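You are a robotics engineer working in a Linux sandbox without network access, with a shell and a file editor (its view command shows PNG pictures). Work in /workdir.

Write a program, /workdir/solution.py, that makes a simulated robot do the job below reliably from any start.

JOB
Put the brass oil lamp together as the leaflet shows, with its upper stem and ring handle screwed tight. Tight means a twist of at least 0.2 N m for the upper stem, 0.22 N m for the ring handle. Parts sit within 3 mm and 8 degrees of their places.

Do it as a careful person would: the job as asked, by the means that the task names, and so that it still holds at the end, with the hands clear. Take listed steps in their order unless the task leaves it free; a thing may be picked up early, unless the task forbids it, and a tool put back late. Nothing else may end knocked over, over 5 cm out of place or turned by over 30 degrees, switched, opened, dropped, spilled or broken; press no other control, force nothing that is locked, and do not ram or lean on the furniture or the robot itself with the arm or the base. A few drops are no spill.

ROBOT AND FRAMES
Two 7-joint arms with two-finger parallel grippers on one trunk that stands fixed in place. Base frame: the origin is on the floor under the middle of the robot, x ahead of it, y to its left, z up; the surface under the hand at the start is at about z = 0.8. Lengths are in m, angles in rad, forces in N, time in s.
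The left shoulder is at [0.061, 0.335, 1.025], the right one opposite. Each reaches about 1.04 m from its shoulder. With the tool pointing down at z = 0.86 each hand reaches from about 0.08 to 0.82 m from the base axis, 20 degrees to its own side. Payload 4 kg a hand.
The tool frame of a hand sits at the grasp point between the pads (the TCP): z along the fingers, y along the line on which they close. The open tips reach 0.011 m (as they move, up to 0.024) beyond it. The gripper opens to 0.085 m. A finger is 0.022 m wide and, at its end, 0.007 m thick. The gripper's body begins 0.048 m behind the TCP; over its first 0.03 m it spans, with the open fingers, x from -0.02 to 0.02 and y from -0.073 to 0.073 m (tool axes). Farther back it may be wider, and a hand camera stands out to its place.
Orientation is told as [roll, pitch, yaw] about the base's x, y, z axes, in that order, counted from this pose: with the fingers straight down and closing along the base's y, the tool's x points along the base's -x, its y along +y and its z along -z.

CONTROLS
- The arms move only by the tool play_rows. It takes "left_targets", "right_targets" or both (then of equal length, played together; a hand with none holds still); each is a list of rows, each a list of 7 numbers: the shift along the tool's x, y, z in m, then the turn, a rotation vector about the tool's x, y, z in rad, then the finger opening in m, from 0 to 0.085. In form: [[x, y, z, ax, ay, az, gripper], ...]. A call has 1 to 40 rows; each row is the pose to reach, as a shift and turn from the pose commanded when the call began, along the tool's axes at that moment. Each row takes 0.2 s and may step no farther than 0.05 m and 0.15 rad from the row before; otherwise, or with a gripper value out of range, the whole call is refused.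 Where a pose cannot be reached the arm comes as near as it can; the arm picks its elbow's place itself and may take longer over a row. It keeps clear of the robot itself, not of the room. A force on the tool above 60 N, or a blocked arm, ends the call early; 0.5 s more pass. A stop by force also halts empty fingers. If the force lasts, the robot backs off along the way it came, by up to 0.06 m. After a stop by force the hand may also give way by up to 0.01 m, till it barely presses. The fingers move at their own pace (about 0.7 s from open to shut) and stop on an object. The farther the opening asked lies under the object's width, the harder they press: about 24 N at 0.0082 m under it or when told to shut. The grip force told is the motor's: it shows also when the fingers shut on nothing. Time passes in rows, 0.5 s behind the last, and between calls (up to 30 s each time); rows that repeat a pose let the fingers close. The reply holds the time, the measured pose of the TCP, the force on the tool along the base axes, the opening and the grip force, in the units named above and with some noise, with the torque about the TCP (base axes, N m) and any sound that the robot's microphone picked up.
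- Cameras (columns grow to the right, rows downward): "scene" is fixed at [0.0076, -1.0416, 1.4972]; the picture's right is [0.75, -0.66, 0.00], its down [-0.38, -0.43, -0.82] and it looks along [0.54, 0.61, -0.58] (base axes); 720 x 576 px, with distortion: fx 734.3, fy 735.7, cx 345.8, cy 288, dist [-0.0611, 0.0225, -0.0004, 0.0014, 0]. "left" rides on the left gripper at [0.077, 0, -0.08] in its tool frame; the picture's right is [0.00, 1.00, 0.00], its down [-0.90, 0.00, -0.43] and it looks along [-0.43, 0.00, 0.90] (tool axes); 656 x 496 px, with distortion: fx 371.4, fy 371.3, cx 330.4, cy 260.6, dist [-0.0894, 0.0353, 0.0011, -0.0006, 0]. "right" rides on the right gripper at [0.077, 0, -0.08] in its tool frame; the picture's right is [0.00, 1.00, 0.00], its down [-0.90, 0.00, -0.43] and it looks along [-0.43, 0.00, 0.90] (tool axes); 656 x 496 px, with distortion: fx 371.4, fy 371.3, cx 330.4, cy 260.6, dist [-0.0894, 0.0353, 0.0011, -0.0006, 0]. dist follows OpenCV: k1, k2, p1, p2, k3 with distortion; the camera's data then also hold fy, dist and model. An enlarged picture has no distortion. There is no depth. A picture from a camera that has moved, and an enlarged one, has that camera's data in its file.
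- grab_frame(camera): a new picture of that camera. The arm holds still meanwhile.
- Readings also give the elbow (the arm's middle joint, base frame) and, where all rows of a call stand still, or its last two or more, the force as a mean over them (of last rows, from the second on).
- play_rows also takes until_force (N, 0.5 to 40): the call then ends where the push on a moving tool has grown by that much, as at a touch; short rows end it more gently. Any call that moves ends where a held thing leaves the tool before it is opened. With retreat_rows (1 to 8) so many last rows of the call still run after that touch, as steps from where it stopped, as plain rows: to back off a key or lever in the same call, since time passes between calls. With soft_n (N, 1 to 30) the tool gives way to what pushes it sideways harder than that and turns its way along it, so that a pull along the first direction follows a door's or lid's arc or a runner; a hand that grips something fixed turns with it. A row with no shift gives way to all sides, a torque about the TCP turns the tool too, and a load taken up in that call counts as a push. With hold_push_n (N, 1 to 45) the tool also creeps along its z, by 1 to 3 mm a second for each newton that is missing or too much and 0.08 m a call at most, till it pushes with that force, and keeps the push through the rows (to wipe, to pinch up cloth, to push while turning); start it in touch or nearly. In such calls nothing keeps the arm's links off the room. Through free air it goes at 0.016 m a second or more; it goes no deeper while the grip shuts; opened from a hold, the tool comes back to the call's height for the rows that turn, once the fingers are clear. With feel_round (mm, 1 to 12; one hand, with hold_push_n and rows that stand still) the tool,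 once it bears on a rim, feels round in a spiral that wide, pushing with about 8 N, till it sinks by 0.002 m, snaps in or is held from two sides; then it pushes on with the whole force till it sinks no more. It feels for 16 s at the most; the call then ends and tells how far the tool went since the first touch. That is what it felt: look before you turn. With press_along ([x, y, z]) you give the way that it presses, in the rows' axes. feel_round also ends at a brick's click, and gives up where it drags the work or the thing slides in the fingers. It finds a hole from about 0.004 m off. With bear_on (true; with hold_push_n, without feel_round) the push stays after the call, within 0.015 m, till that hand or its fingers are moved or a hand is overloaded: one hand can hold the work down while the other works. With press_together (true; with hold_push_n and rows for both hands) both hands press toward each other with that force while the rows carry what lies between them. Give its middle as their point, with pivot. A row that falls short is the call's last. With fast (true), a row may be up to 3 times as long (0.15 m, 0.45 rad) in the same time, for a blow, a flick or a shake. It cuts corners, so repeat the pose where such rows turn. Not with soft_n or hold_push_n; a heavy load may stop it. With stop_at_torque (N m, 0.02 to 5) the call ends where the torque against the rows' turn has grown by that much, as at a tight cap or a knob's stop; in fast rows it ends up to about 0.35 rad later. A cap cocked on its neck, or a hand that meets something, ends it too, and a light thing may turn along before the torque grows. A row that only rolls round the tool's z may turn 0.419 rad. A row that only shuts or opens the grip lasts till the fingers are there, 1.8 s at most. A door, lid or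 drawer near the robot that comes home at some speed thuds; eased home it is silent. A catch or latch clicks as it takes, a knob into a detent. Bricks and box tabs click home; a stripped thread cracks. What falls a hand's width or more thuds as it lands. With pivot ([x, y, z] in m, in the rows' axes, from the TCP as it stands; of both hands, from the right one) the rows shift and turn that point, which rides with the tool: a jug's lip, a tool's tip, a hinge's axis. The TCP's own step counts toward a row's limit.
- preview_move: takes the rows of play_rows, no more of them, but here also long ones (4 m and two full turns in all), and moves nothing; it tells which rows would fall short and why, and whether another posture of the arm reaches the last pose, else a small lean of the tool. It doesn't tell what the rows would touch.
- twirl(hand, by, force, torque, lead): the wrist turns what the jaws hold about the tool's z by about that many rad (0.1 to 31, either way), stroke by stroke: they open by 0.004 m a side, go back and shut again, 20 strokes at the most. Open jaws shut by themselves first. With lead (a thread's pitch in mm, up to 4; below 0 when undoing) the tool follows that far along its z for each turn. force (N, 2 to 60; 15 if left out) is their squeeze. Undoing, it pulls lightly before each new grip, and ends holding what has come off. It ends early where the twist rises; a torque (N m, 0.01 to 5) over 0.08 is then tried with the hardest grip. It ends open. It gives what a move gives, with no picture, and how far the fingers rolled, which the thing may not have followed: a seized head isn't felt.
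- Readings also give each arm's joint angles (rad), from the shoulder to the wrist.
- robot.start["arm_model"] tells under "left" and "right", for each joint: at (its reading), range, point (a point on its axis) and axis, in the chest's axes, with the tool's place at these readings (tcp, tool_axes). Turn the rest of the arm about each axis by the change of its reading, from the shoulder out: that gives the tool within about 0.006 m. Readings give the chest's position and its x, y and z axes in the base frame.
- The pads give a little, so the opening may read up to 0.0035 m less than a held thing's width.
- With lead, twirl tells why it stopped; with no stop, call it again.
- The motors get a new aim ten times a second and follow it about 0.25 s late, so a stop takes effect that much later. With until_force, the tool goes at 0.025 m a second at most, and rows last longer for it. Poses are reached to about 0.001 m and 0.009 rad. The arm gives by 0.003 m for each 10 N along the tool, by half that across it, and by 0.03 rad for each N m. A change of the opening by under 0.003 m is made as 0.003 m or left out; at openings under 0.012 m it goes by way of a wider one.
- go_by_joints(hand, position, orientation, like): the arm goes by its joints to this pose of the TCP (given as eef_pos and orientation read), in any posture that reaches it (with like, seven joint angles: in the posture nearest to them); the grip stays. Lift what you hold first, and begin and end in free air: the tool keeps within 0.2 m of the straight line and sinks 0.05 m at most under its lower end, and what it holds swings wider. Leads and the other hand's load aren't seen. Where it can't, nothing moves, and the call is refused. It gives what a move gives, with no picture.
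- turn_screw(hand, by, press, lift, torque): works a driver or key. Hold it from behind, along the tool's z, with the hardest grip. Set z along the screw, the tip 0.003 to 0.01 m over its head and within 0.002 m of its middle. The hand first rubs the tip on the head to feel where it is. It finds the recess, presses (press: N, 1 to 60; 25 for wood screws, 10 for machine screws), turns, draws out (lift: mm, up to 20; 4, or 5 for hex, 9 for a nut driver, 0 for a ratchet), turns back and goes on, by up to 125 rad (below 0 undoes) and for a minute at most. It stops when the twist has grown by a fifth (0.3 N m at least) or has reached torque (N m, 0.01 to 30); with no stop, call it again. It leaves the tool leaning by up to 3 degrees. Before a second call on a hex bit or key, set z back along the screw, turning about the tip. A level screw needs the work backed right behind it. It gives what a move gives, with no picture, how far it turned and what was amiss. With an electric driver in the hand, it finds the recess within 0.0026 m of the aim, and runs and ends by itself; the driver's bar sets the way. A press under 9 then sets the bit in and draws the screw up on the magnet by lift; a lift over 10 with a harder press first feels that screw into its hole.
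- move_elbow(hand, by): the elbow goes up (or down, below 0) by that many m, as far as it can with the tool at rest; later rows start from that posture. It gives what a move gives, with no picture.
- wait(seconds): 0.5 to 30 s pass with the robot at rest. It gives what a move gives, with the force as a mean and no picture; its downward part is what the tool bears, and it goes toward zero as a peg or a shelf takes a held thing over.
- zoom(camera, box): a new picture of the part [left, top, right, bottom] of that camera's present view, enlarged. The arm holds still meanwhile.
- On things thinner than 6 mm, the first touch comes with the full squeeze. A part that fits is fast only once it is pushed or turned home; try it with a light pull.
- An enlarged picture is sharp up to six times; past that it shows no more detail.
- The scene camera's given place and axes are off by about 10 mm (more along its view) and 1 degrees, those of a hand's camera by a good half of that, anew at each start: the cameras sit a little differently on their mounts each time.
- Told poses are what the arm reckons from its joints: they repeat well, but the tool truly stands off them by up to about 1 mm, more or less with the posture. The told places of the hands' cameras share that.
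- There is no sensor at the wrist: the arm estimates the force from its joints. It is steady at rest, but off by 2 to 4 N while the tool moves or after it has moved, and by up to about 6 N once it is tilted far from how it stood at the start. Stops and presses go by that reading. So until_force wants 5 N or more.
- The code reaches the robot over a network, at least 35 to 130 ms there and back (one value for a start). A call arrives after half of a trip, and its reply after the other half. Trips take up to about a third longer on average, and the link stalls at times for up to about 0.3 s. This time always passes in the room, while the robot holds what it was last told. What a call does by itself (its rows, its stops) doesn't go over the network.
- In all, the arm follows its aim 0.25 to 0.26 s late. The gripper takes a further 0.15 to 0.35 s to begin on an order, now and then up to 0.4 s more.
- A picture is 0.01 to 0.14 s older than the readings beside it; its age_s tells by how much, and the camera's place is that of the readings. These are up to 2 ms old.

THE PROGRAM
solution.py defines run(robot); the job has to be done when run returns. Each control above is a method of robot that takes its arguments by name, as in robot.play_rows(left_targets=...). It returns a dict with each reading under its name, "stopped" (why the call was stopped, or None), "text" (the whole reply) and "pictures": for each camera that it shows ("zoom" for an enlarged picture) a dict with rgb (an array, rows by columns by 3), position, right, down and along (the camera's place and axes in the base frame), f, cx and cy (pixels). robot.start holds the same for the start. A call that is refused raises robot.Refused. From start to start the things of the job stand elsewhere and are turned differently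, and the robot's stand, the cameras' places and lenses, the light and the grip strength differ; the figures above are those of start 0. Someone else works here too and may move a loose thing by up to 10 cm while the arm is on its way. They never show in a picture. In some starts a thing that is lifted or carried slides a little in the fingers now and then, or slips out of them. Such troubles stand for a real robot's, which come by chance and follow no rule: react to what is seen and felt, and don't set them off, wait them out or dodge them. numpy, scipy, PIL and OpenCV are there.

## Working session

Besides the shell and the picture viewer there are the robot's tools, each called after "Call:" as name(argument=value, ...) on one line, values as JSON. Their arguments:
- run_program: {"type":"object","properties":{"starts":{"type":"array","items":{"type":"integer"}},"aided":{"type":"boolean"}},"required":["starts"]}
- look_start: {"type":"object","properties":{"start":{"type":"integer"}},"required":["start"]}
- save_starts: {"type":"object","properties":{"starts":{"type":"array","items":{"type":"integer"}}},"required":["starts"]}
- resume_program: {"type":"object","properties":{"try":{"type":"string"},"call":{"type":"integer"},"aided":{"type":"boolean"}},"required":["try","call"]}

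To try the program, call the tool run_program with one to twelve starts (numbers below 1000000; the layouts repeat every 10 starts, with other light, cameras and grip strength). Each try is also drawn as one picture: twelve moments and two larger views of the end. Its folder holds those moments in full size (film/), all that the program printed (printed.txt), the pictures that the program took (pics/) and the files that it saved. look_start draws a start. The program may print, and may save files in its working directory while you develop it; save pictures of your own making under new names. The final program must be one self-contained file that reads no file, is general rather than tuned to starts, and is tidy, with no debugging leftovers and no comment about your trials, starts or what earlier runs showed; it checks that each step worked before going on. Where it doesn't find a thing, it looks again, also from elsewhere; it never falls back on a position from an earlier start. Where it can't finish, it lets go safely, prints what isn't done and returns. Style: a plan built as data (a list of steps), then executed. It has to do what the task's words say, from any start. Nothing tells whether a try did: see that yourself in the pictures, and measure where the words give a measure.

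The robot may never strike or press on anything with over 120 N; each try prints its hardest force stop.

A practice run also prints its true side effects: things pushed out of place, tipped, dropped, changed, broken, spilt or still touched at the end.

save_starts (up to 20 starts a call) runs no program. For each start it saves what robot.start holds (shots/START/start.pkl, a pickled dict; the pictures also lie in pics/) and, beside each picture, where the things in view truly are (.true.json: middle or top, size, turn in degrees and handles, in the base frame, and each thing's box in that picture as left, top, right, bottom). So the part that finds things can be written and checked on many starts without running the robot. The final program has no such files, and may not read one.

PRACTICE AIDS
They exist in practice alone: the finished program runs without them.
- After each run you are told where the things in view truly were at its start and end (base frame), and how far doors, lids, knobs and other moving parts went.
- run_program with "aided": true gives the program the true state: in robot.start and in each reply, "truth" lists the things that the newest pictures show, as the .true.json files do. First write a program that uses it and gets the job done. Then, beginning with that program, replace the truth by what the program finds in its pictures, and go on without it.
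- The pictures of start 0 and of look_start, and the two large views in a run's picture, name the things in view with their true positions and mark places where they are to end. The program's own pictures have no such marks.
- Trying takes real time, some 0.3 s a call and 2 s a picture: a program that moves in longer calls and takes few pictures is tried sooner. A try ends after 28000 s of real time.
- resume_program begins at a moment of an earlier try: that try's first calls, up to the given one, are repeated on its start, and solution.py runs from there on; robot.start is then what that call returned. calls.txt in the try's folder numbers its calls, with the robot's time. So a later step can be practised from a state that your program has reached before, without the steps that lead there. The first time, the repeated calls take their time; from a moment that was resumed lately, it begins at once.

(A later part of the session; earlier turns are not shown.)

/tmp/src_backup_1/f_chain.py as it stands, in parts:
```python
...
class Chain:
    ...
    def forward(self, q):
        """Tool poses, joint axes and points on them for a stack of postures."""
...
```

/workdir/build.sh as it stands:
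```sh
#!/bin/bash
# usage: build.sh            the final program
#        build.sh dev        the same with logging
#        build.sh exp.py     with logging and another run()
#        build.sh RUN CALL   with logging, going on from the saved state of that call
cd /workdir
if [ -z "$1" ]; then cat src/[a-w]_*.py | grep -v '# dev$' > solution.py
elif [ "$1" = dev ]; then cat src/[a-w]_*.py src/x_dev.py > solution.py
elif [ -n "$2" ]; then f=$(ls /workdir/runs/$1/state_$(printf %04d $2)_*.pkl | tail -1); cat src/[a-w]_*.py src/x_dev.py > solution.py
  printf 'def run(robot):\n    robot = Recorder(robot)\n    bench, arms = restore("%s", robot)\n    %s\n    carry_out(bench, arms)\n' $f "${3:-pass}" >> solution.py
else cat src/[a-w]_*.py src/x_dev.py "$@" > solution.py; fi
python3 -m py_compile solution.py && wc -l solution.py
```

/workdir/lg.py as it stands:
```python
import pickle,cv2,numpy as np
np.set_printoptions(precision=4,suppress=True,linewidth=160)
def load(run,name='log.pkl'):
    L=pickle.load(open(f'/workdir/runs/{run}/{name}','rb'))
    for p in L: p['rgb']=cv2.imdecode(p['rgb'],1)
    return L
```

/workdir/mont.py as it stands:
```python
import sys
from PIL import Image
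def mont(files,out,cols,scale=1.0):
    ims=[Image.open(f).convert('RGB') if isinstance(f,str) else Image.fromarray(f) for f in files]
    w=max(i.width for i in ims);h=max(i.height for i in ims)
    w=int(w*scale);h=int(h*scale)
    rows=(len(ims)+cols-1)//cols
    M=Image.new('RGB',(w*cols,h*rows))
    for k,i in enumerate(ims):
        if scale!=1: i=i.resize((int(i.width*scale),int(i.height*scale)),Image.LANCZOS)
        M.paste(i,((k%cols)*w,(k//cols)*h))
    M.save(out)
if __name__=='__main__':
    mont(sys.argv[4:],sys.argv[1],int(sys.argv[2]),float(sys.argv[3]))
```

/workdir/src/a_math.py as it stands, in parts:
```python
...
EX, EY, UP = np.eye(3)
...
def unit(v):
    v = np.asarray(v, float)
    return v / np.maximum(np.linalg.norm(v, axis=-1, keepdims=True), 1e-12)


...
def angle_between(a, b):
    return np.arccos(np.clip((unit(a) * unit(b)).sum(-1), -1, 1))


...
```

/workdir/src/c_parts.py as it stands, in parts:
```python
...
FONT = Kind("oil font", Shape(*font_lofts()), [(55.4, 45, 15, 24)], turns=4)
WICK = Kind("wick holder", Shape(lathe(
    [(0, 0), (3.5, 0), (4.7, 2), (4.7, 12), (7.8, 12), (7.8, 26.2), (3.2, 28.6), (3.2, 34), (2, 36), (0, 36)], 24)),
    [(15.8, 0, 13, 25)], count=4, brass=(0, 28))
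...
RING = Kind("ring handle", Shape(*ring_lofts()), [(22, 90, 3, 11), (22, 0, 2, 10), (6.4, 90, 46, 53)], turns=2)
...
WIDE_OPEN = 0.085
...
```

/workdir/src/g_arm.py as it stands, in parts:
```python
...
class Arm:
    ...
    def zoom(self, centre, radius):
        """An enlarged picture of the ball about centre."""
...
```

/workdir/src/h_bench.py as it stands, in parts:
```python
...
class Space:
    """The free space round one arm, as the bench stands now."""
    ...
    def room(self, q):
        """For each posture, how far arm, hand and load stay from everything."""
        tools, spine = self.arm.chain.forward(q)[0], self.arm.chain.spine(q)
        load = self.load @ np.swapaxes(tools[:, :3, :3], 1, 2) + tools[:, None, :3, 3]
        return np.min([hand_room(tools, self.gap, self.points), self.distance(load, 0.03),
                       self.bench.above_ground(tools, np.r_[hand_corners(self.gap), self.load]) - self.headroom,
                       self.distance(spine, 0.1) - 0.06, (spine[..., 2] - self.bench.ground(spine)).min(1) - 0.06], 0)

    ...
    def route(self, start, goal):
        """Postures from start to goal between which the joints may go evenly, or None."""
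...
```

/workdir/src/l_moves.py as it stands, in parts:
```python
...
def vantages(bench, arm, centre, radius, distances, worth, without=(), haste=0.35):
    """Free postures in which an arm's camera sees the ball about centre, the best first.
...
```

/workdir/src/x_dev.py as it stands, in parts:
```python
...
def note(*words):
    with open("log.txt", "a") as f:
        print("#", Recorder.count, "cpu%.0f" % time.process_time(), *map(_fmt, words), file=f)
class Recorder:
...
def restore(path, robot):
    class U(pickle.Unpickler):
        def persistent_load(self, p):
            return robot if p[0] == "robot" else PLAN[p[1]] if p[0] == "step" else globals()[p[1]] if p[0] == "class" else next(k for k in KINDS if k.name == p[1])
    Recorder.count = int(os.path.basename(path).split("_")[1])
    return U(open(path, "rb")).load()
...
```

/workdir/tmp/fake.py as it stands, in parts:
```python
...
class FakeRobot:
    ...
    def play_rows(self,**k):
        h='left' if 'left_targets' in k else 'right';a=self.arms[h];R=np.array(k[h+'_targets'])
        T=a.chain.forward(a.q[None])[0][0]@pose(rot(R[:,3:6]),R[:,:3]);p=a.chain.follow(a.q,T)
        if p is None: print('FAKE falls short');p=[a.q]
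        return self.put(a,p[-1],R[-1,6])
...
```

```bash
cd /workdir && grep -E '^#' runs/027_start34/log.txt | cut -c1-160 | sed 's/wicks.*//' ; cat runs/027_start34/printed.txt | tail -30 | cut -c1-600
```

```text
# 520 cpu1 foot -90 font -6 lid -80 stem 175 
# 523 cpu1 by 0.52 t 800.80 M 0.14 gap 26.80 [626.9 -90.  994.7] foot -90 font -9 lid -83 stem 169 
# 525 cpu1 by 0.52 t 809.50 M 0.18 gap 25.90 [626.9 -89.7 994.7] foot -90 font -10 lid -85 stem 168 
# 527 cpu2 by 0.52 t 818.10 M -0.07 gap 26.50 [626.7 -89.7 994.6] foot -90 font -11 lid -86 stem 166 
# 529 cpu2 by 0.52 t 826.70 M 0.22 gap 26.80 [626.6 -89.5 994.5] foot -90 font -13 lid -88 stem 164 
# 531 cpu2 by 0.52 t 835.30 M 0.24 gap 25.20 [626.6 -89.5 994.5] foot -90 font -13 lid -88 stem 163 
# 533 cpu2 by 0.52 t 843.90 M 0.12 gap 26.80 [626.8 -89.8 994.4] foot -90 font -15 lid -90 stem 161 
# 540 cpu2   probe 0.04 -0.13 -0.11 
# 545 cpu2   probe 0.20 0.18 0.01 
# 550 cpu2   probe 0.29 0.18 0.03 
# 556 cpu2   probe 0.22 0.12 0.12 foot -91 font -15 lid -91 stem 160 
# 560 cpu2 by 0.26 t 898.20 M -0.02 gap 25.90 [627.1 -89.4 994.6] foot -91 font -15 lid -91 stem 160 
# 562 cpu2 by 0.26 t 906.80 M 0.23 gap 26.50 [627.1 -89.  994.5] foot -91 font -17 lid -92 stem 158 
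# 564 cpu2 by 0.26 t 915.50 M 0.26 gap 26.80 [627.1 -89.4 994.4] foot -91 font -18 lid -93 stem 157 
# 566 cpu2 by 0.26 t 924.10 M 0.00 gap 25.60 [626.9 -89.7 994.4] foot -91 font -18 lid -93 stem 157 
# 568 cpu2 by 0.26 t 932.70 M 0.38 gap 25.90 [626.7 -89.8 994.4] foot -91 font -19 lid -94 stem 155 
# 570 cpu2 by 0.26 t 941.30 M 0.12 gap 26.80 [626.7 -89.7 994.3] foot -91 font -19 lid -95 stem 154 
# 577 cpu2   probe 0.05 -0.13 -0.08 
# 582 cpu2   probe 0.00 -0.01 0.01 
# 587 cpu2   probe 0.17 0.06 0.15 
# 593 cpu2   probe 0.29 0.07 0.16 foot -91 font -20 lid -95 stem 153 
# 597 cpu2 by 1.04 t 993.80 M -0.01 gap 25.90 [626.7 -89.5 994.6] foot -91 font -20 lid -96 stem 153 
# 599 cpu2 by 1.04 t 1002.40 M 0.35 gap 25.60 [626.5 -89.5 994.4] foot -91 font -21 lid -96 stem 152 
# 601 cpu2 by 1.04 t 1011.00 M 0.21 gap 26.80 [626.8 -90.2 994.5] foot -91 font -21 lid -97 stem 151 
# 608 cpu3   probe 0.11 0.07 -0.06 
# 613 cpu3   probe 0.02 -0.09 0.05 
# 618 cpu3   probe 0.02 0.02 -0.17 
# 624 cpu3   probe 0.30 0.12 0.05 foot -91 font -21 lid -97 stem 151 
# 628 cpu3 by 0.52 t 1064.60 M 0.29 gap 25.60 [627.  -89.  994.4] foot -91 font -22 lid -97 stem 151 
# 630 cpu3 by 0.52 t 1073.20 M 0.02 gap 26.50 [626.6 -89.7 994.3] foot -91 font -22 lid -98 stem 150 
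# 632 cpu3 by 0.52 t 1081.80 M 0.31 gap 26.80 [626.8 -89.6 994.2] foot -91 font -23 lid -98 stem 149 
# 634 cpu3 by 0.52 t 1090.40 M 0.37 gap 25.60 [626.5 -89.7 994.3] foot -91 font -23 lid -99 stem 149 
# 636 cpu3 by 0.52 t 1099.00 M 0.13 gap 26.80 [626.7 -89.8 994.2] foot -91 font -23 lid -99 stem 148 
# 638 cpu3 by 0.52 t 1107.60 M 0.17 gap 26.80 [626.5 -89.5 994.2] foot -92 font -24 lid -100 stem 147 
# 645 cpu3   probe 0.16 -0.02 -0.05 
# 650 cpu3   probe 0.06 -0.05 0.03 
# 655 cpu3   probe -0.02 -0.07 -0.02 
# 661 cpu3   probe 0.27 0.23 0.09 foot -92 font -24 lid -100 stem 147 
# 665 cpu3 by 0.13 t 1161.40 M 0.04 gap 26.80 [626.9 -89.3 995.4] foot -92 font -24 lid -100 stem 147 
# 667 cpu3 by 0.13 t 1170.00 M -0.01 gap 26.80 [627.  -89.5 995.4] foot -92 font -24 lid -100 stem 147 
# 669 cpu3 by 0.13 t 1178.60 M 0.05 gap 25.90 [627.  -89.5 995.5] foot -92 font -24 lid -100 stem 147 
# 671 cpu3 by 0.13 t 1187.20 M 0.26 gap 25.60 [626.9 -89.1 995.2] foot -92 font -24 lid -100 stem 147 
# 673 cpu3 by 0.13 t 1195.80 M 0.36 gap 25.90 [627.  -89.  995.1] foot -92 font -25 lid -101 stem 146 
# 675 cpu3 by 0.13 t 1204.40 M 0.26 gap 26.80 [627.1 -89.  995. ] foot -92 font -26 lid -102 stem 145 
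# 677 cpu3 by 0.13 t 1213.00 M 0.16 gap 26.80 [627.  -89.3 995. ] foot -92 font -26 lid -102 stem 145 
# 679 cpu3 by 0.13 t 1221.70 M 0.12 gap 26.80 [627.  -89.3 995. ] foot -92 font -26 lid -102 stem 144 
# 686 cpu3   probe 0.19 0.00 -0.02 
# 691 cpu4   probe 0.11 -0.11 -0.15 
# 696 cpu4   probe 0.01 -0.03 -0.16 
# 702 cpu4   probe 0.03 0.06 -0.04 foot -92 font -26 lid -102 stem 145 
```

```bash
cd /workdir && grep -E '^#.*(wring|TRUE)|TEXT' runs/021_start34/log.txt runs/024_start34/log.txt runs/018_start34/log.txt | cut -c1-330 | head -70
```

```text
runs/024_start34/log.txt:# 627 cpu14 wring 3.14 False twist 0.07 [ 627.27  -89.42 1082.46] 2.61
runs/024_start34/log.txt:# 632 cpu14 wring 3.14 False twist -0.03 [ 627.27  -89.07 1081.81] 2.61
runs/024_start34/log.txt:# 637 cpu14 wring 3.14 False twist 0.04 [ 627.22  -89.12 1081.21] 2.59
runs/024_start34/log.txt:# 642 cpu14 wring 3.14 False twist 0.06 [ 627.27  -89.17 1079.96] 2.58
runs/024_start34/log.txt:# 647 cpu14 wring 3.14 False twist 0.03 [ 627.27  -89.22 1080.26] 2.58
runs/024_start34/log.txt:# 652 cpu14 wring 3.14 False twist 0.04 [ 627.22  -89.12 1078.81] 2.58
runs/024_start34/log.txt:# 657 cpu14 wring 3.14 False twist -0.01 [ 627.12  -89.12 1077.66] 2.56
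runs/024_start34/log.txt:# 662 cpu14 wring 3.14 True twist 0.01 [ 627.27  -89.17 1076.81] 2.57
runs/024_start34/log.txt:# 665 cpu14 wring 0.07 False twist 0.19 [ 628.17  -89.32 1076.26] 2.50
runs/024_start34/log.txt:# 668 cpu14 wring 0.07 False twist 0.21 [ 628.17  -89.37 1076.26] 2.43
runs/024_start34/log.txt:# 671 cpu14 wring 0.07 False twist 0.23 [ 628.17  -89.42 1076.26] 2.37
runs/024_start34/log.txt:# 674 cpu14 wring 0.07 False twist 0.24 [ 628.12  -89.47 1076.26] 2.30
runs/024_start34/log.txt:# 677 cpu14 wring 0.07 False twist 0.27 [ 627.97  -89.47 1076.21] 2.23
runs/024_start34/log.txt:# 680 cpu14 wring 0.07 False twist 0.26 [ 628.07  -89.57 1076.16] 2.16
runs/024_start34/log.txt:# 683 cpu14 wring 0.07 False twist 0.34 [ 627.47  -89.27 1076.86] 2.09
runs/018_start34/log.txt:    TEXT fingers rolled: 6.283 | strokes: 4
runs/018_start34/log.txt:    TEXT fingers rolled: 6.283 | strokes: 4
runs/018_start34/log.txt:    TEXT fingers rolled: 6.283 | strokes: 3
runs/018_start34/log.txt:    TEXT fingers rolled: 6.283 | strokes: 3
runs/018_start34/log.txt:    TEXT fingers rolled: 0.035 | strokes: 2 | stopped: the twist at the wrist rose to the torque asked for
```

```bash
cd /workdir && cat > tmp/e14.py <<'EOF'
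def run(robot):
    robot = Recorder(robot)
    Recorder.count = 751
    def play(a, g, n=1): return robot.play_rows(right_targets=[[0, 0, 0, 0, 0, a * (k + 1) / n, g] for k in range(n)])
    def true():
        r = robot.zoom(camera="left", box=[150, 40, 500, 330])
        return " ".join("%s %.0f" % (t["name"].split()[-1], t["yaw"]) for t in r["truth"] if t["name"].split()[-1] in ("foot", "font", "stem", "bar", "handle", "lid", "collar"))
    mz = lambda r: r["right_moment"][2]
    note(true())
    for by in (0.1, 0.1, -0.2, -0.1, -0.1):
        a = mz(play(0, 0))
        r = play(by, 0, 2); seq = [(mz(r), r["right_finger_gap"] * 1000)]
        for s in (2, 5, 8, 15, 30, 30, 30):
            r = robot.wait(seconds=s); seq.append((mz(r), r["right_finger_gap"] * 1000))
        r = play(0, 0.02); g = mz(robot.wait(seconds=0.5))
        note(by, "shut", a - g, [("%.2f/%.1f" % (m - g, w)) for m, w in seq], "bias", g, true())
EOF
./build.sh tmp/e14.py
```

```text
2421 solution.py
```

Call:
resume_program(try="026_start34", call=751, aided=true)

```text
start 34: the program ran to its end; ended at 1948 s after 61 calls; force stops 0; side effects: none; picture: runs/029_start34/film.png
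truly, at the start (base frame, m): lamp foot middle [0.699, -0.064, 0.886], turned -92.0 degrees; baluster middle [0.544, 0.227, 0.833], turned -55.0 degrees; drip pan middle [0.725, 0.24, 0.822], turned -90.0 degrees; brass bead middle [0.554, 0.136, 0.823], turned -3.0 degrees; oil font middle [0.71, 0.11, 0.834], turned -45.0 degrees; wick holder middle [0.57, 0.27, 0.822], turned -90.0 degrees; wick holder middle [0.564, 0.31, 0.818], turned -158.0 degrees; wick holder middle [0.62, 0.27, 0.822], turned -90.0 degrees; wick holder middle [0.62, 0.22, 0.822], turned -90.0 degrees; font lid middle [0.585, -0.205, 0.824], turned -90.0 degrees; shade bar middle [0.659, -0.288, 0.822], turned -178.0 degrees; fluted collar middle [0.578, -0.378, 0.82], turned -52.0 degrees; lamp shade middle [0.75, -0.22, 0.85], turned 0.0 degrees; lamp shade middle [0.75, -0.295, 0.85], turned 0.0 degrees; upper stem middle [0.785, -0.186, 0.826], turned -169.0 degrees; ring handle middle [0.639, -0.388, 0.822], turned -136.0 degrees
truly, at the end (base frame, m): lamp foot middle [0.627, -0.09, 0.886], turned -92.0 degrees; baluster middle [0.627, -0.089, 0.847], turned 156.0 degrees; drip pan middle [0.627, -0.089, 0.874], turned 169.0 degrees; brass bead middle [0.627, -0.09, 0.891], turned 0.0 degrees; oil font middle [0.627, -0.09, 0.92], turned -18.0 degrees; wick holder middle [0.683, -0.108, 0.946], turned -93.0 degrees; wick holder middle [0.572, -0.072, 0.946], turned -51.0 degrees; wick holder middle [0.645, -0.035, 0.946], turned -141.0 degrees; wick holder middle [0.609, -0.145, 0.946], turned -129.0 degrees; font lid middle [0.627, -0.09, 0.95], turned -94.0 degrees; shade bar middle [0.627, -0.089, 1.008], turned 138.0 degrees; fluted collar middle [0.627, -0.089, 1.02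], turned -65.0 degrees; lamp shade middle [0.75, -0.22, 0.85], turned 0.0 degrees; lamp shade middle [0.75, -0.295, 0.85], turned 0.0 degrees; upper stem middle [0.627, -0.09, 0.998], turned 142.0 degrees; ring handle middle [0.627, -0.09, 1.053], turned 129.0 degrees
```

```bash
cd /workdir && grep -E '^#' runs/029_start34/log.txt | cut -c1-300
```

```text
# 752 cpu2 foot -91 font -21 lid -97 bar 132 collar -72 stem 137 handle 121
# 764 cpu2 0.10 shut 0.33 (0.51/10.1 0.44/9.2 0.41/8.5 0.33/7.2 0.20/6.8 0.15/6.8 0.11/6.8 0.09/6.8) bias -0.05 foot -92 font -25 lid -100 bar 125 collar -79 stem 131 handle 112
# 776 cpu2 0.10 shut 0.06 (0.46/8.5 0.39/7.9 0.35/7.6 0.23/7.2 0.19/6.8 0.15/6.8 0.12/6.8 0.10/6.8) bias -0.08 foot -93 font -27 lid -103 bar 121 collar -83 stem 128 handle 106
# 788 cpu3 -0.20 shut 0.01 (-0.48/10.1 -0.45/9.5 -0.41/7.9 -0.10/6.8 -0.06/6.8 -0.03/6.8 -0.01/6.5 0.01/6.5) bias -0.07 foot -92 font -23 lid -98 bar 129 collar -75 stem 135 handle 117
# 800 cpu3 -0.10 shut 0.00 (-0.40/8.5 -0.36/7.6 -0.10/6.8 -0.06/6.8 -0.05/6.8 -0.02/6.5 -0.01/6.5 0.00/6.5) bias -0.07 foot -92 font -21 lid -96 bar 133 collar -70 stem 138 handle 123
# 812 cpu4 -0.10 shut -0.04 (-0.42/8.5 -0.39/7.6 -0.11/6.8 -0.06/6.8 -0.04/6.8 -0.01/6.5 0.00/6.5 0.02/6.5) bias -0.03 foot -92 font -18 lid -94 bar 138 collar -65 stem 142 handle 129
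```

```bash
cd /workdir
grep -E '^#|TEXT|^R' runs/028_start34/log.txt | grep -v "rated\|check wick\|brassiness" | cut -c1-260 | head -30; cat tmp/v.py; O=1 python3 -m tmp.v 028_start34 sight 0 4 2 1
```

```text
# 496 cpu3 plan ring handle right 1.43 w22 | tilt 21 az -47 camz 0.36 open 40 c 0.32 | tilt 80 az 90 camz -0.98 open 40 c 0.30
# 501 cpu4 pick ring handle right [0.82] [273.] [-0.72 -0.76 -0.18] 0.21
# 504 cpu4 gripped 21.60 22.00
# 512 cpu5 sight ring handle [0.5 0.7] [-1.43  0.07  0.51] [0.62 2.43 0.72] lamp [0.7  0.74] [44. 51.] [-0.58  3.24 -0.2 ] -0.00
# 515 cpu5 sight ring handle [0.55 0.72] [-0.31  0.12  0.62] [ 0.7  -0.04  0.28] lamp [0.75 0.74] [47. 51.] [-0.28  1.83  0.48] -0.00
# 517 cpu5 over [ 0.07 -0.45 -0.47]
# 518 cpu5 entry True [-0.13 -0.15 -1.27]
# 523 cpu5 sight ring handle [0.59 0.85] [-0.76  0.42  3.5 ] [-1.22  1.13  0.13] lamp [0.7  0.75] [43. 52.] [-0.06 -0.35  0.1 ] -0.00
"""montage of kept views: run tag(s) first_call last_call [cols] [scale]; O=1 overlays expected, O=2 fitted"""
from dev import *
run,tags,a,b=sys.argv[1:5];cols=int(sys.argv[5]) if sys.argv[5:] else 4;sc=float(sys.argv[6]) if sys.argv[6:] else .55
ims=[];O=os.environ.get('O')
for v in views(run):
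    if v.tag in tags.split(',') and int(a)<=v.more['call']<=int(b):
        m=v.more;bodies=[(KIND[m['kind']].shape,m['T'])] if 'kind' in m and O else []
        if 'host' in m and bodies: bodies.append((KIND[m['host']].shape,m['H']))
        others=[(KIND[n].shape,T) for n,T in m.get('others',[])]
        if 'fitted' in m and O: bodies,others=[(KIND[n].shape,T) for n,T in m['fitted']],[]
        im=overlay(v,bodies,others,flip=v.T[2,1]>0)
        cv2.putText(im,'%d %s %s'%(m['call'],v.tag,v.hand[0]),(5,30),0,1,(255,0,0),2);ims.append(im)
mont(ims,'tmp/o.png',cols,sc)Traceback (most recent call last):
  File "<frozen runpy>", line 203, in _run_module_as_main
  File "<frozen runpy>", line 88, in _run_code
  File "/workdir/tmp/v.py", line 13, in <module>
    mont(ims,'tmp/o.png',cols,sc)
    ~~~~^^^^^^^^^^^^^^^^^^^^^^^^^
  File "/workdir/mont.py", line 5, in mont
    w=max(i.width for i in ims);h=max(i.height for i in ims)
ValueError: max() iterable argument is empty
```

View /workdir/tmp/o.png

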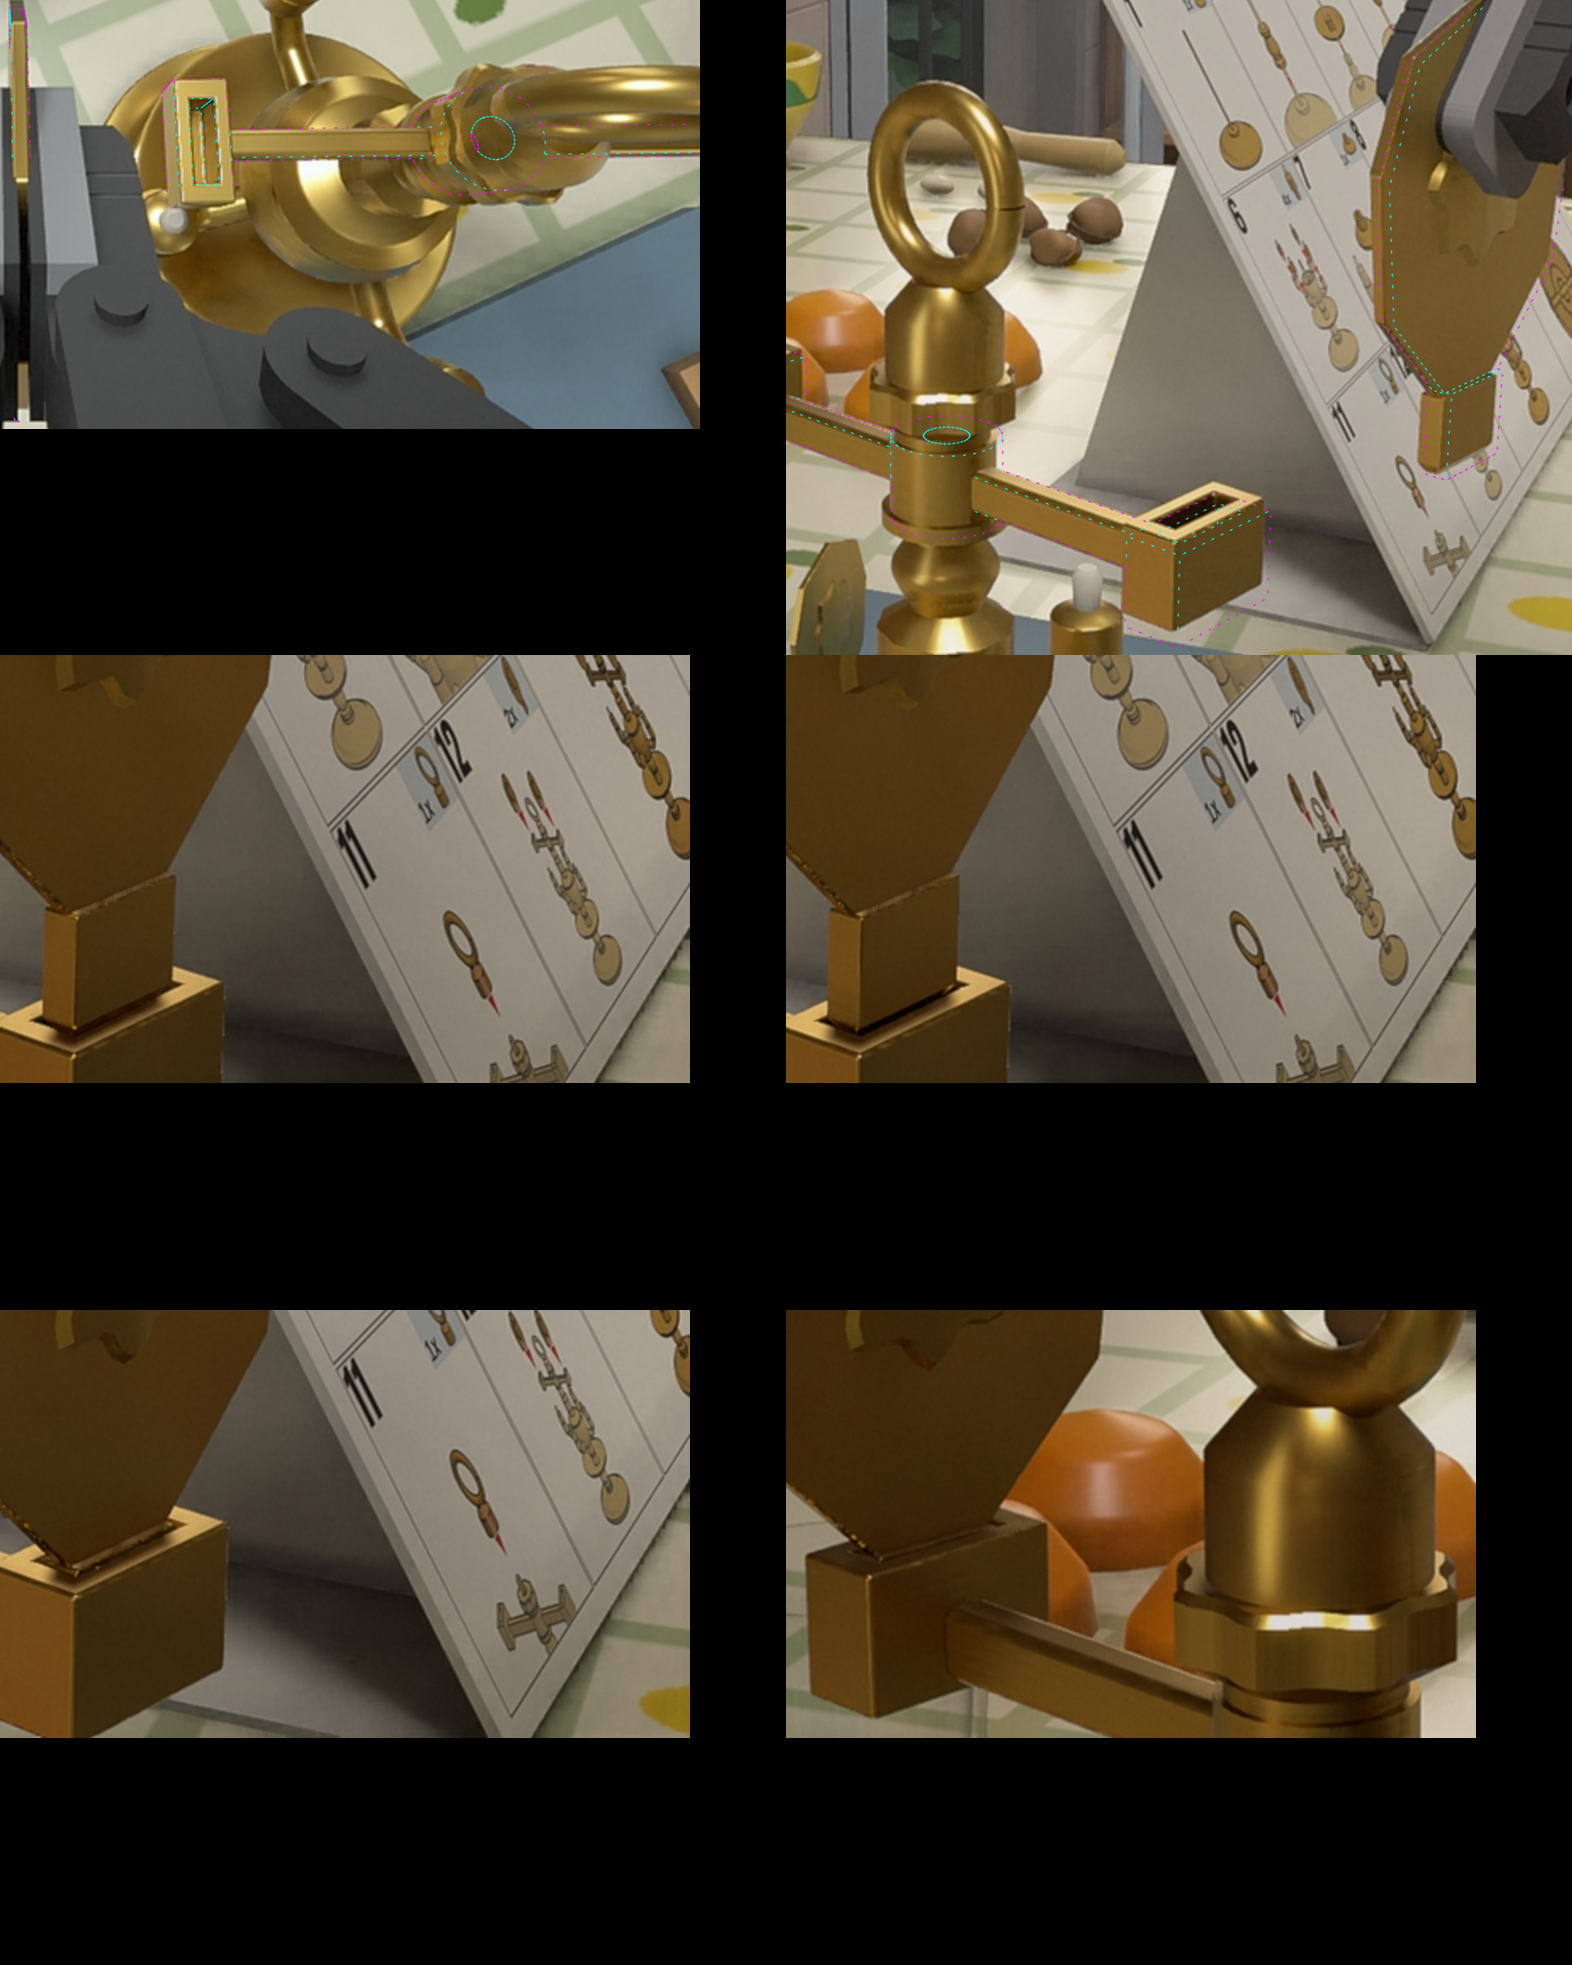

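```bash
cd /workdir && O=1 python3 -m tmp.v 028_start34 sight 510 524 2 0.9
```

```text
(no output)
```

View /workdir/tmp/o.png

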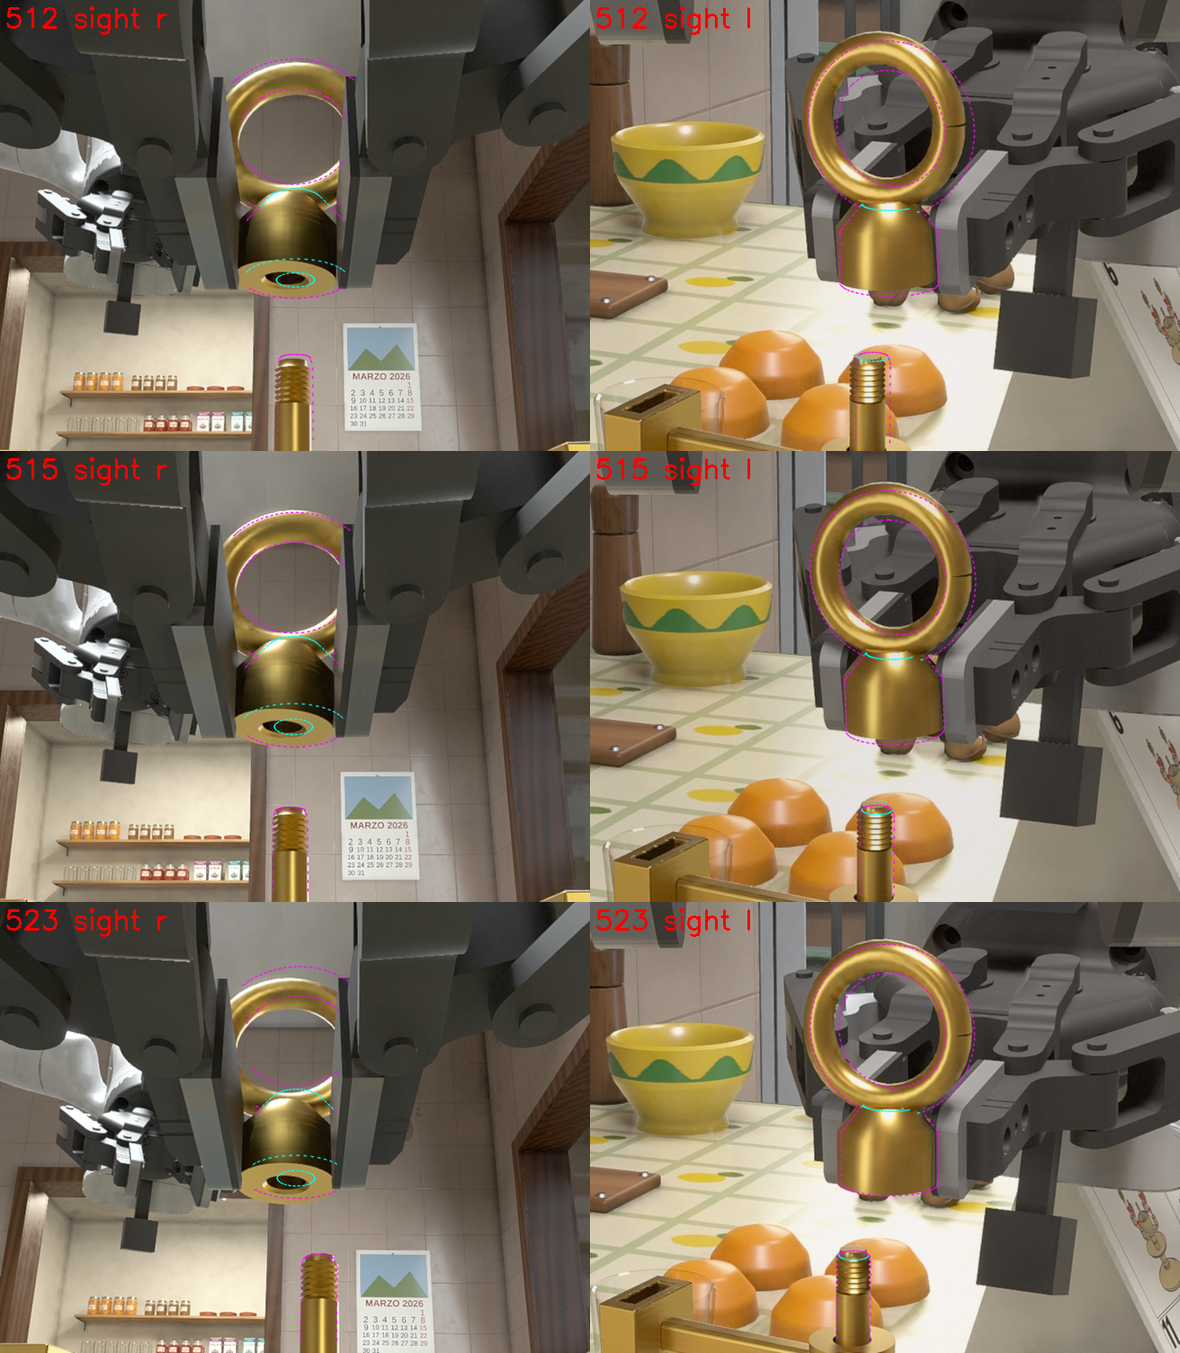

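```bash
cd /workdir && ls runs/025_start34/ runs/024_start34; grep -E '^#|TEXT|^R' runs/025_start34/log.txt | grep -v "rated\|brassiness" | cut -c1-200 | tail -22; cat runs/025_start34/printed.txt | cut -c1-200 | tail; cat tmp/fake.py
```

```text
runs/024_start34:
calls.txt
film
film.png
log.txt
pics
printed.txt
solution.py
state_0520_s13.pkl
state_0528_trouble.pkl
state_0614_s14.pkl
state_0695_s15.pkl
state_0741_trouble.pkl
state_0763_s16.pkl
state_0788_s17.pkl
state_0793_s18.pkl
views.pkl

runs/025_start34/:
calls.txt
film
film.png
log.txt
pics
printed.txt
solution.py
views.pkl
# 543 cpu2 wring 0.07 False twist 0.16 [627.32 -89.02 994.86] 3.75
# 544 cpu2 TRUE foot -90 z886 font -8 z920 lid -83 z950 bar -178 z822 stem 169 z998 handle -136 z822
# 547 cpu2 wring 0.07 False twist 0.16 [627.37 -88.97 994.91] 3.68
# 548 cpu2 TRUE foot -90 z886 font -8 z920 lid -83 z950 bar -178 z822 stem 169 z998 handle -136 z822
# 548 cpu2 slow slip
# 551 cpu2 wring 0.60 False twist 0.19 [627.32 -89.17 994.91] 3.12
# 552 cpu2 TRUE foot -90 z886 font -9 z920 lid -84 z950 bar -178 z822 stem 167 z998 handle -136 z822
# 555 cpu2 wring 0.60 False twist -0.03 [627.12 -89.37 994.56] 2.54
# 556 cpu2 TRUE foot -90 z886 font -10 z920 lid -85 z950 bar -178 z822 stem 166 z998 handle -136 z822
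# 556 cpu2 quick slip
# 559 cpu2 wring 0.60 False twist -0.02 [627.02 -89.42 994.11] 2.10
# 560 cpu2 TRUE foot -90 z886 font -10 z920 lid -85 z950 bar -178 z822 stem 166 z998 handle -136 z822
# 561 cpu2 twirl
    TEXT fingers rolled: 0.995 | strokes: 1
# 564 cpu2 TRUE foot -90 z886 font -11 z920 lid -86 z950 bar -178 z822 stem 165 z998 handle -136 z822
# 568 cpu3 check lamp foot [0.39 0.9 ] [ 11. 134.] [ 1.33 -1.39 -0.22] [-0. -0. -0.]
# 568 cpu3 check oil font [0.31 0.34] [459. 471.] [-1.11  1.98  0.96] [-0.    0.   -3.07]
# 568 cpu3 check wick holder [0.27 0.31] [77. 39.] [-2.02  1.49  0.29] [ 0.01 -0.01 -0.04]
# 568 cpu3 check wick holder [0.56 0.69] [74. 27.] [-4.51  1.13 -0.46] [-0.19 -1.19 -0.2 ]
# 568 cpu3 check wick holder [0.27 0.32] [87. 91.] [-1.52  0.95  0.23] [-0.14 -0.16  0.01]
# 568 cpu3 check wick holder [0.24 0.13] [84. 68.] [-1.01  1.44 -0.28] [0.11 0.25 0.  ]
# 568 cpu3 check upper stem [0.64 0.7 ] [271. 223.] [1.13 0.14 0.21] [-0.45  0.42  0.37]
    ~~~~~~~~~^^^^^^^^^^^^
  File "solution.py", line 1717, in get_ready
    make_way(bench, arm.other)
    ~~~~~~~~^^^^^^^^^^^^^^^^^^
  File "solution.py", line 1599, in make_way
    travel(bench, arm, arm.rest)
    ~~~~~~^^^^^^^^^^^^^^^^^^^^^^
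  File "solution.py", line 1592, in travel
    raise Trouble("there is no free way for the arm")
<run_path>.Trouble: there is no free way for the arm
"""kinematic stand-in for the robot: moves are exact, pictures blank"""
from dev import *
class FakeRobot:
    class Refused(Exception): pass
    def __init__(self,arms):
        self.arms=arms;self.n=0;self.pics=0;self.trace=[]
        for a in arms.values(): a.robot=self
    def put(self,a,q,gap=None):
        T=a.chain.forward(q[None])[0][0];h=a.hand;self.n+=1;self.trace.append((h,q))
        r={h+'_joint angles':q,h+'_eef_pos':T[:3,3],h+'_orientation':Rotation.from_matrix(T[:3,:3]@TOOL_DOWN).as_euler('xyz'),'stopped':None,'text':''}
        if gap is not None: r[h+'_finger_gap']=gap
        return r
    def play_rows(self,**k):
        h='left' if 'left_targets' in k else 'right';a=self.arms[h];R=np.array(k[h+'_targets'])
        T=a.chain.forward(a.q[None])[0][0]@pose(rot(R[:,3:6]),R[:,:3]);p=a.chain.follow(a.q,T)
        if p is None: print('FAKE falls short');p=[a.q]
        return self.put(a,p[-1],R[-1,6])
    def go_by_joints(self,hand,position,orientation,like): return self.put(self.arms[hand],np.array(like))
    def zoom(self,camera,box):
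        a=self.arms[camera];C=a.told@CAMERA;self.pics+=1
        return {'pictures':{'zoom':dict(f=1000,cx=328,cy=248,rgb=np.zeros((496,656,3),np.uint8),right=C[:3,0],down=C[:3,1],along=C[:3,2],position=C[:3,3])}}
```

```bash
cd /workdir && cat > tmp/r1.py <<'EOF'
from dev import *
bench,arms=restore(sys.argv[1],None)
rng=np.random.default_rng(0)
for arm in arms.values(): arm.readings[arm.hand+'_joint angles']=arm.rest; arm.load=None; arm.grip=WIDE_OPEN
for arm in arms.values():
    fails=n=0;t0=time.time()
    for thing in [t for t in bench.things if t.kind in (WICK,RING,FONT)]:
        for k in range(4):
            w=unit(rng.normal(size=3)*(1,1,0)+UP)
            for q in itertools.islice(vantages(bench,arm,thing.middle,0.04,(0.26,0.32,0.38),lambda t:4*angle_between(t,w)),1):
                sp=Space(bench,arm)
                a=sp.route(arm.rest,q);b=sp.route(q,arm.rest);n+=1
                if not a or not b: print(arm.hand,bool(a),bool(b),q,arm.chain.forward(q[None])[0][0,:3,3],sp.room(np.array([q,arm.rest])));fails+=1
    print(arm.hand,fails,n,time.time()-t0,arm.rest,arm.chain.forward(arm.rest[None])[0][0,:3,3],Space(bench,arm).room(arm.rest[None]))
EOF
python3 -m tmp.r1 runs/024_start34/state_0520_s13.pkl; tail -12 runs/025_start34/calls.txt | cut -c1-250; tail -12 runs/025_start34/log.txt | cut -c1-250
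```

```text
left True False [ 1.4894  1.4916  0.0001  0.3799  1.342   1.419  -1.8433] [ 0.4164 -0.3874  0.8846] [0.03 0.03]
left 1 24 14.636436700820923 [-0.0342  0.2043  0.001   1.6433 -0.9214  1.1222 -1.5788] [0.5386 0.123  1.1522] [0.03]
right False False [ 1.4427  1.0153  0.3536  1.2392  0.8474  1.6088 -2.2311] [0.449  0.0342 0.9796] [0.03 0.03]
right False False [ 1.2363  1.081   0.3401  1.0741  0.9447  1.5254 -2.1102] [0.5643 0.0214 0.9792] [0.0247 0.03  ]
right False False [ 1.3366  1.082   0.3406  1.1765  0.893   1.5428 -2.2164] [0.5066 0.0278 0.9534] [0.03 0.03]
right False False [ 1.3366  1.082   0.3406  1.1765  0.893   1.5428 -2.2164] [0.5066 0.0278 0.9534] [0.03 0.03]
right False False [ 1.3366  1.082   0.3406  1.1765  0.893   1.5428 -2.2164] [0.5066 0.0278 0.9534] [0.03 0.03]
right 5 24 45.11536383628845 [-0.943   0.3906 -0.7062  1.4862 -0.6429  1.304  -1.5152] [ 0.5386 -0.303   1.1521] [0.03]
577 871.5 s go_by_joints
578 871.6 s zoom
579 871.7 s zoom
580 871.7 s zoom
581 871.8 s zoom
582 875.4 s go_by_joints
583 877.7 s go_by_joints
584 880.0 s go_by_joints
585 880.0 s zoom
586 880.1 s zoom
587 880.2 s zoom
588 880.3 s zoom
577 t872 go_by_joints r {'position': [0.448, -0.017, 1.06]} -> [ 447.3  -16.6 1060. ] F [1.  1.9 3.8] M [ 0.06  0.19 -0.53] gap 84.8/0 
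578 zoom r {'box': [192, 82, 471, 293]}
579 zoom r {'box': [280, 163, 430, 276]}
580 zoom r {'box': [329, 103, 461, 203]}
581 zoom r {'box': [250, 77, 375, 171]}
582 t875 go_by_joints r {'position': [0.362, -0.364, 1.0]} -> [ 361.8 -364.6 1000.3] F [-0.1  2.6  4.1] M [ 0.34 -0.01 -0.19] gap 84.8/0 
583 t878 go_by_joints r {'position': [0.465, -0.161, 0.985]} -> [ 465.1 -160.   984.6] F [-1.1  1.   4.1] M [ 0.18 -0.26 -0.1 ] gap 84.8/0 
584 t880 go_by_joints r {'position': [0.464, 0.072, 0.986]} -> [463.6  71.7 985.1] F [0.4 3.  3.9] M [ 0.08 -0.05 -0.45] gap 84.8/0 
585 zoom r {'box': [191, 82, 470, 293]}
586 zoom r {'box': [305, 128, 454, 241]}
587 zoom r {'box': [316, 97, 439, 190]}
588 zoom r {'box': [231, 96, 352, 187]}
```

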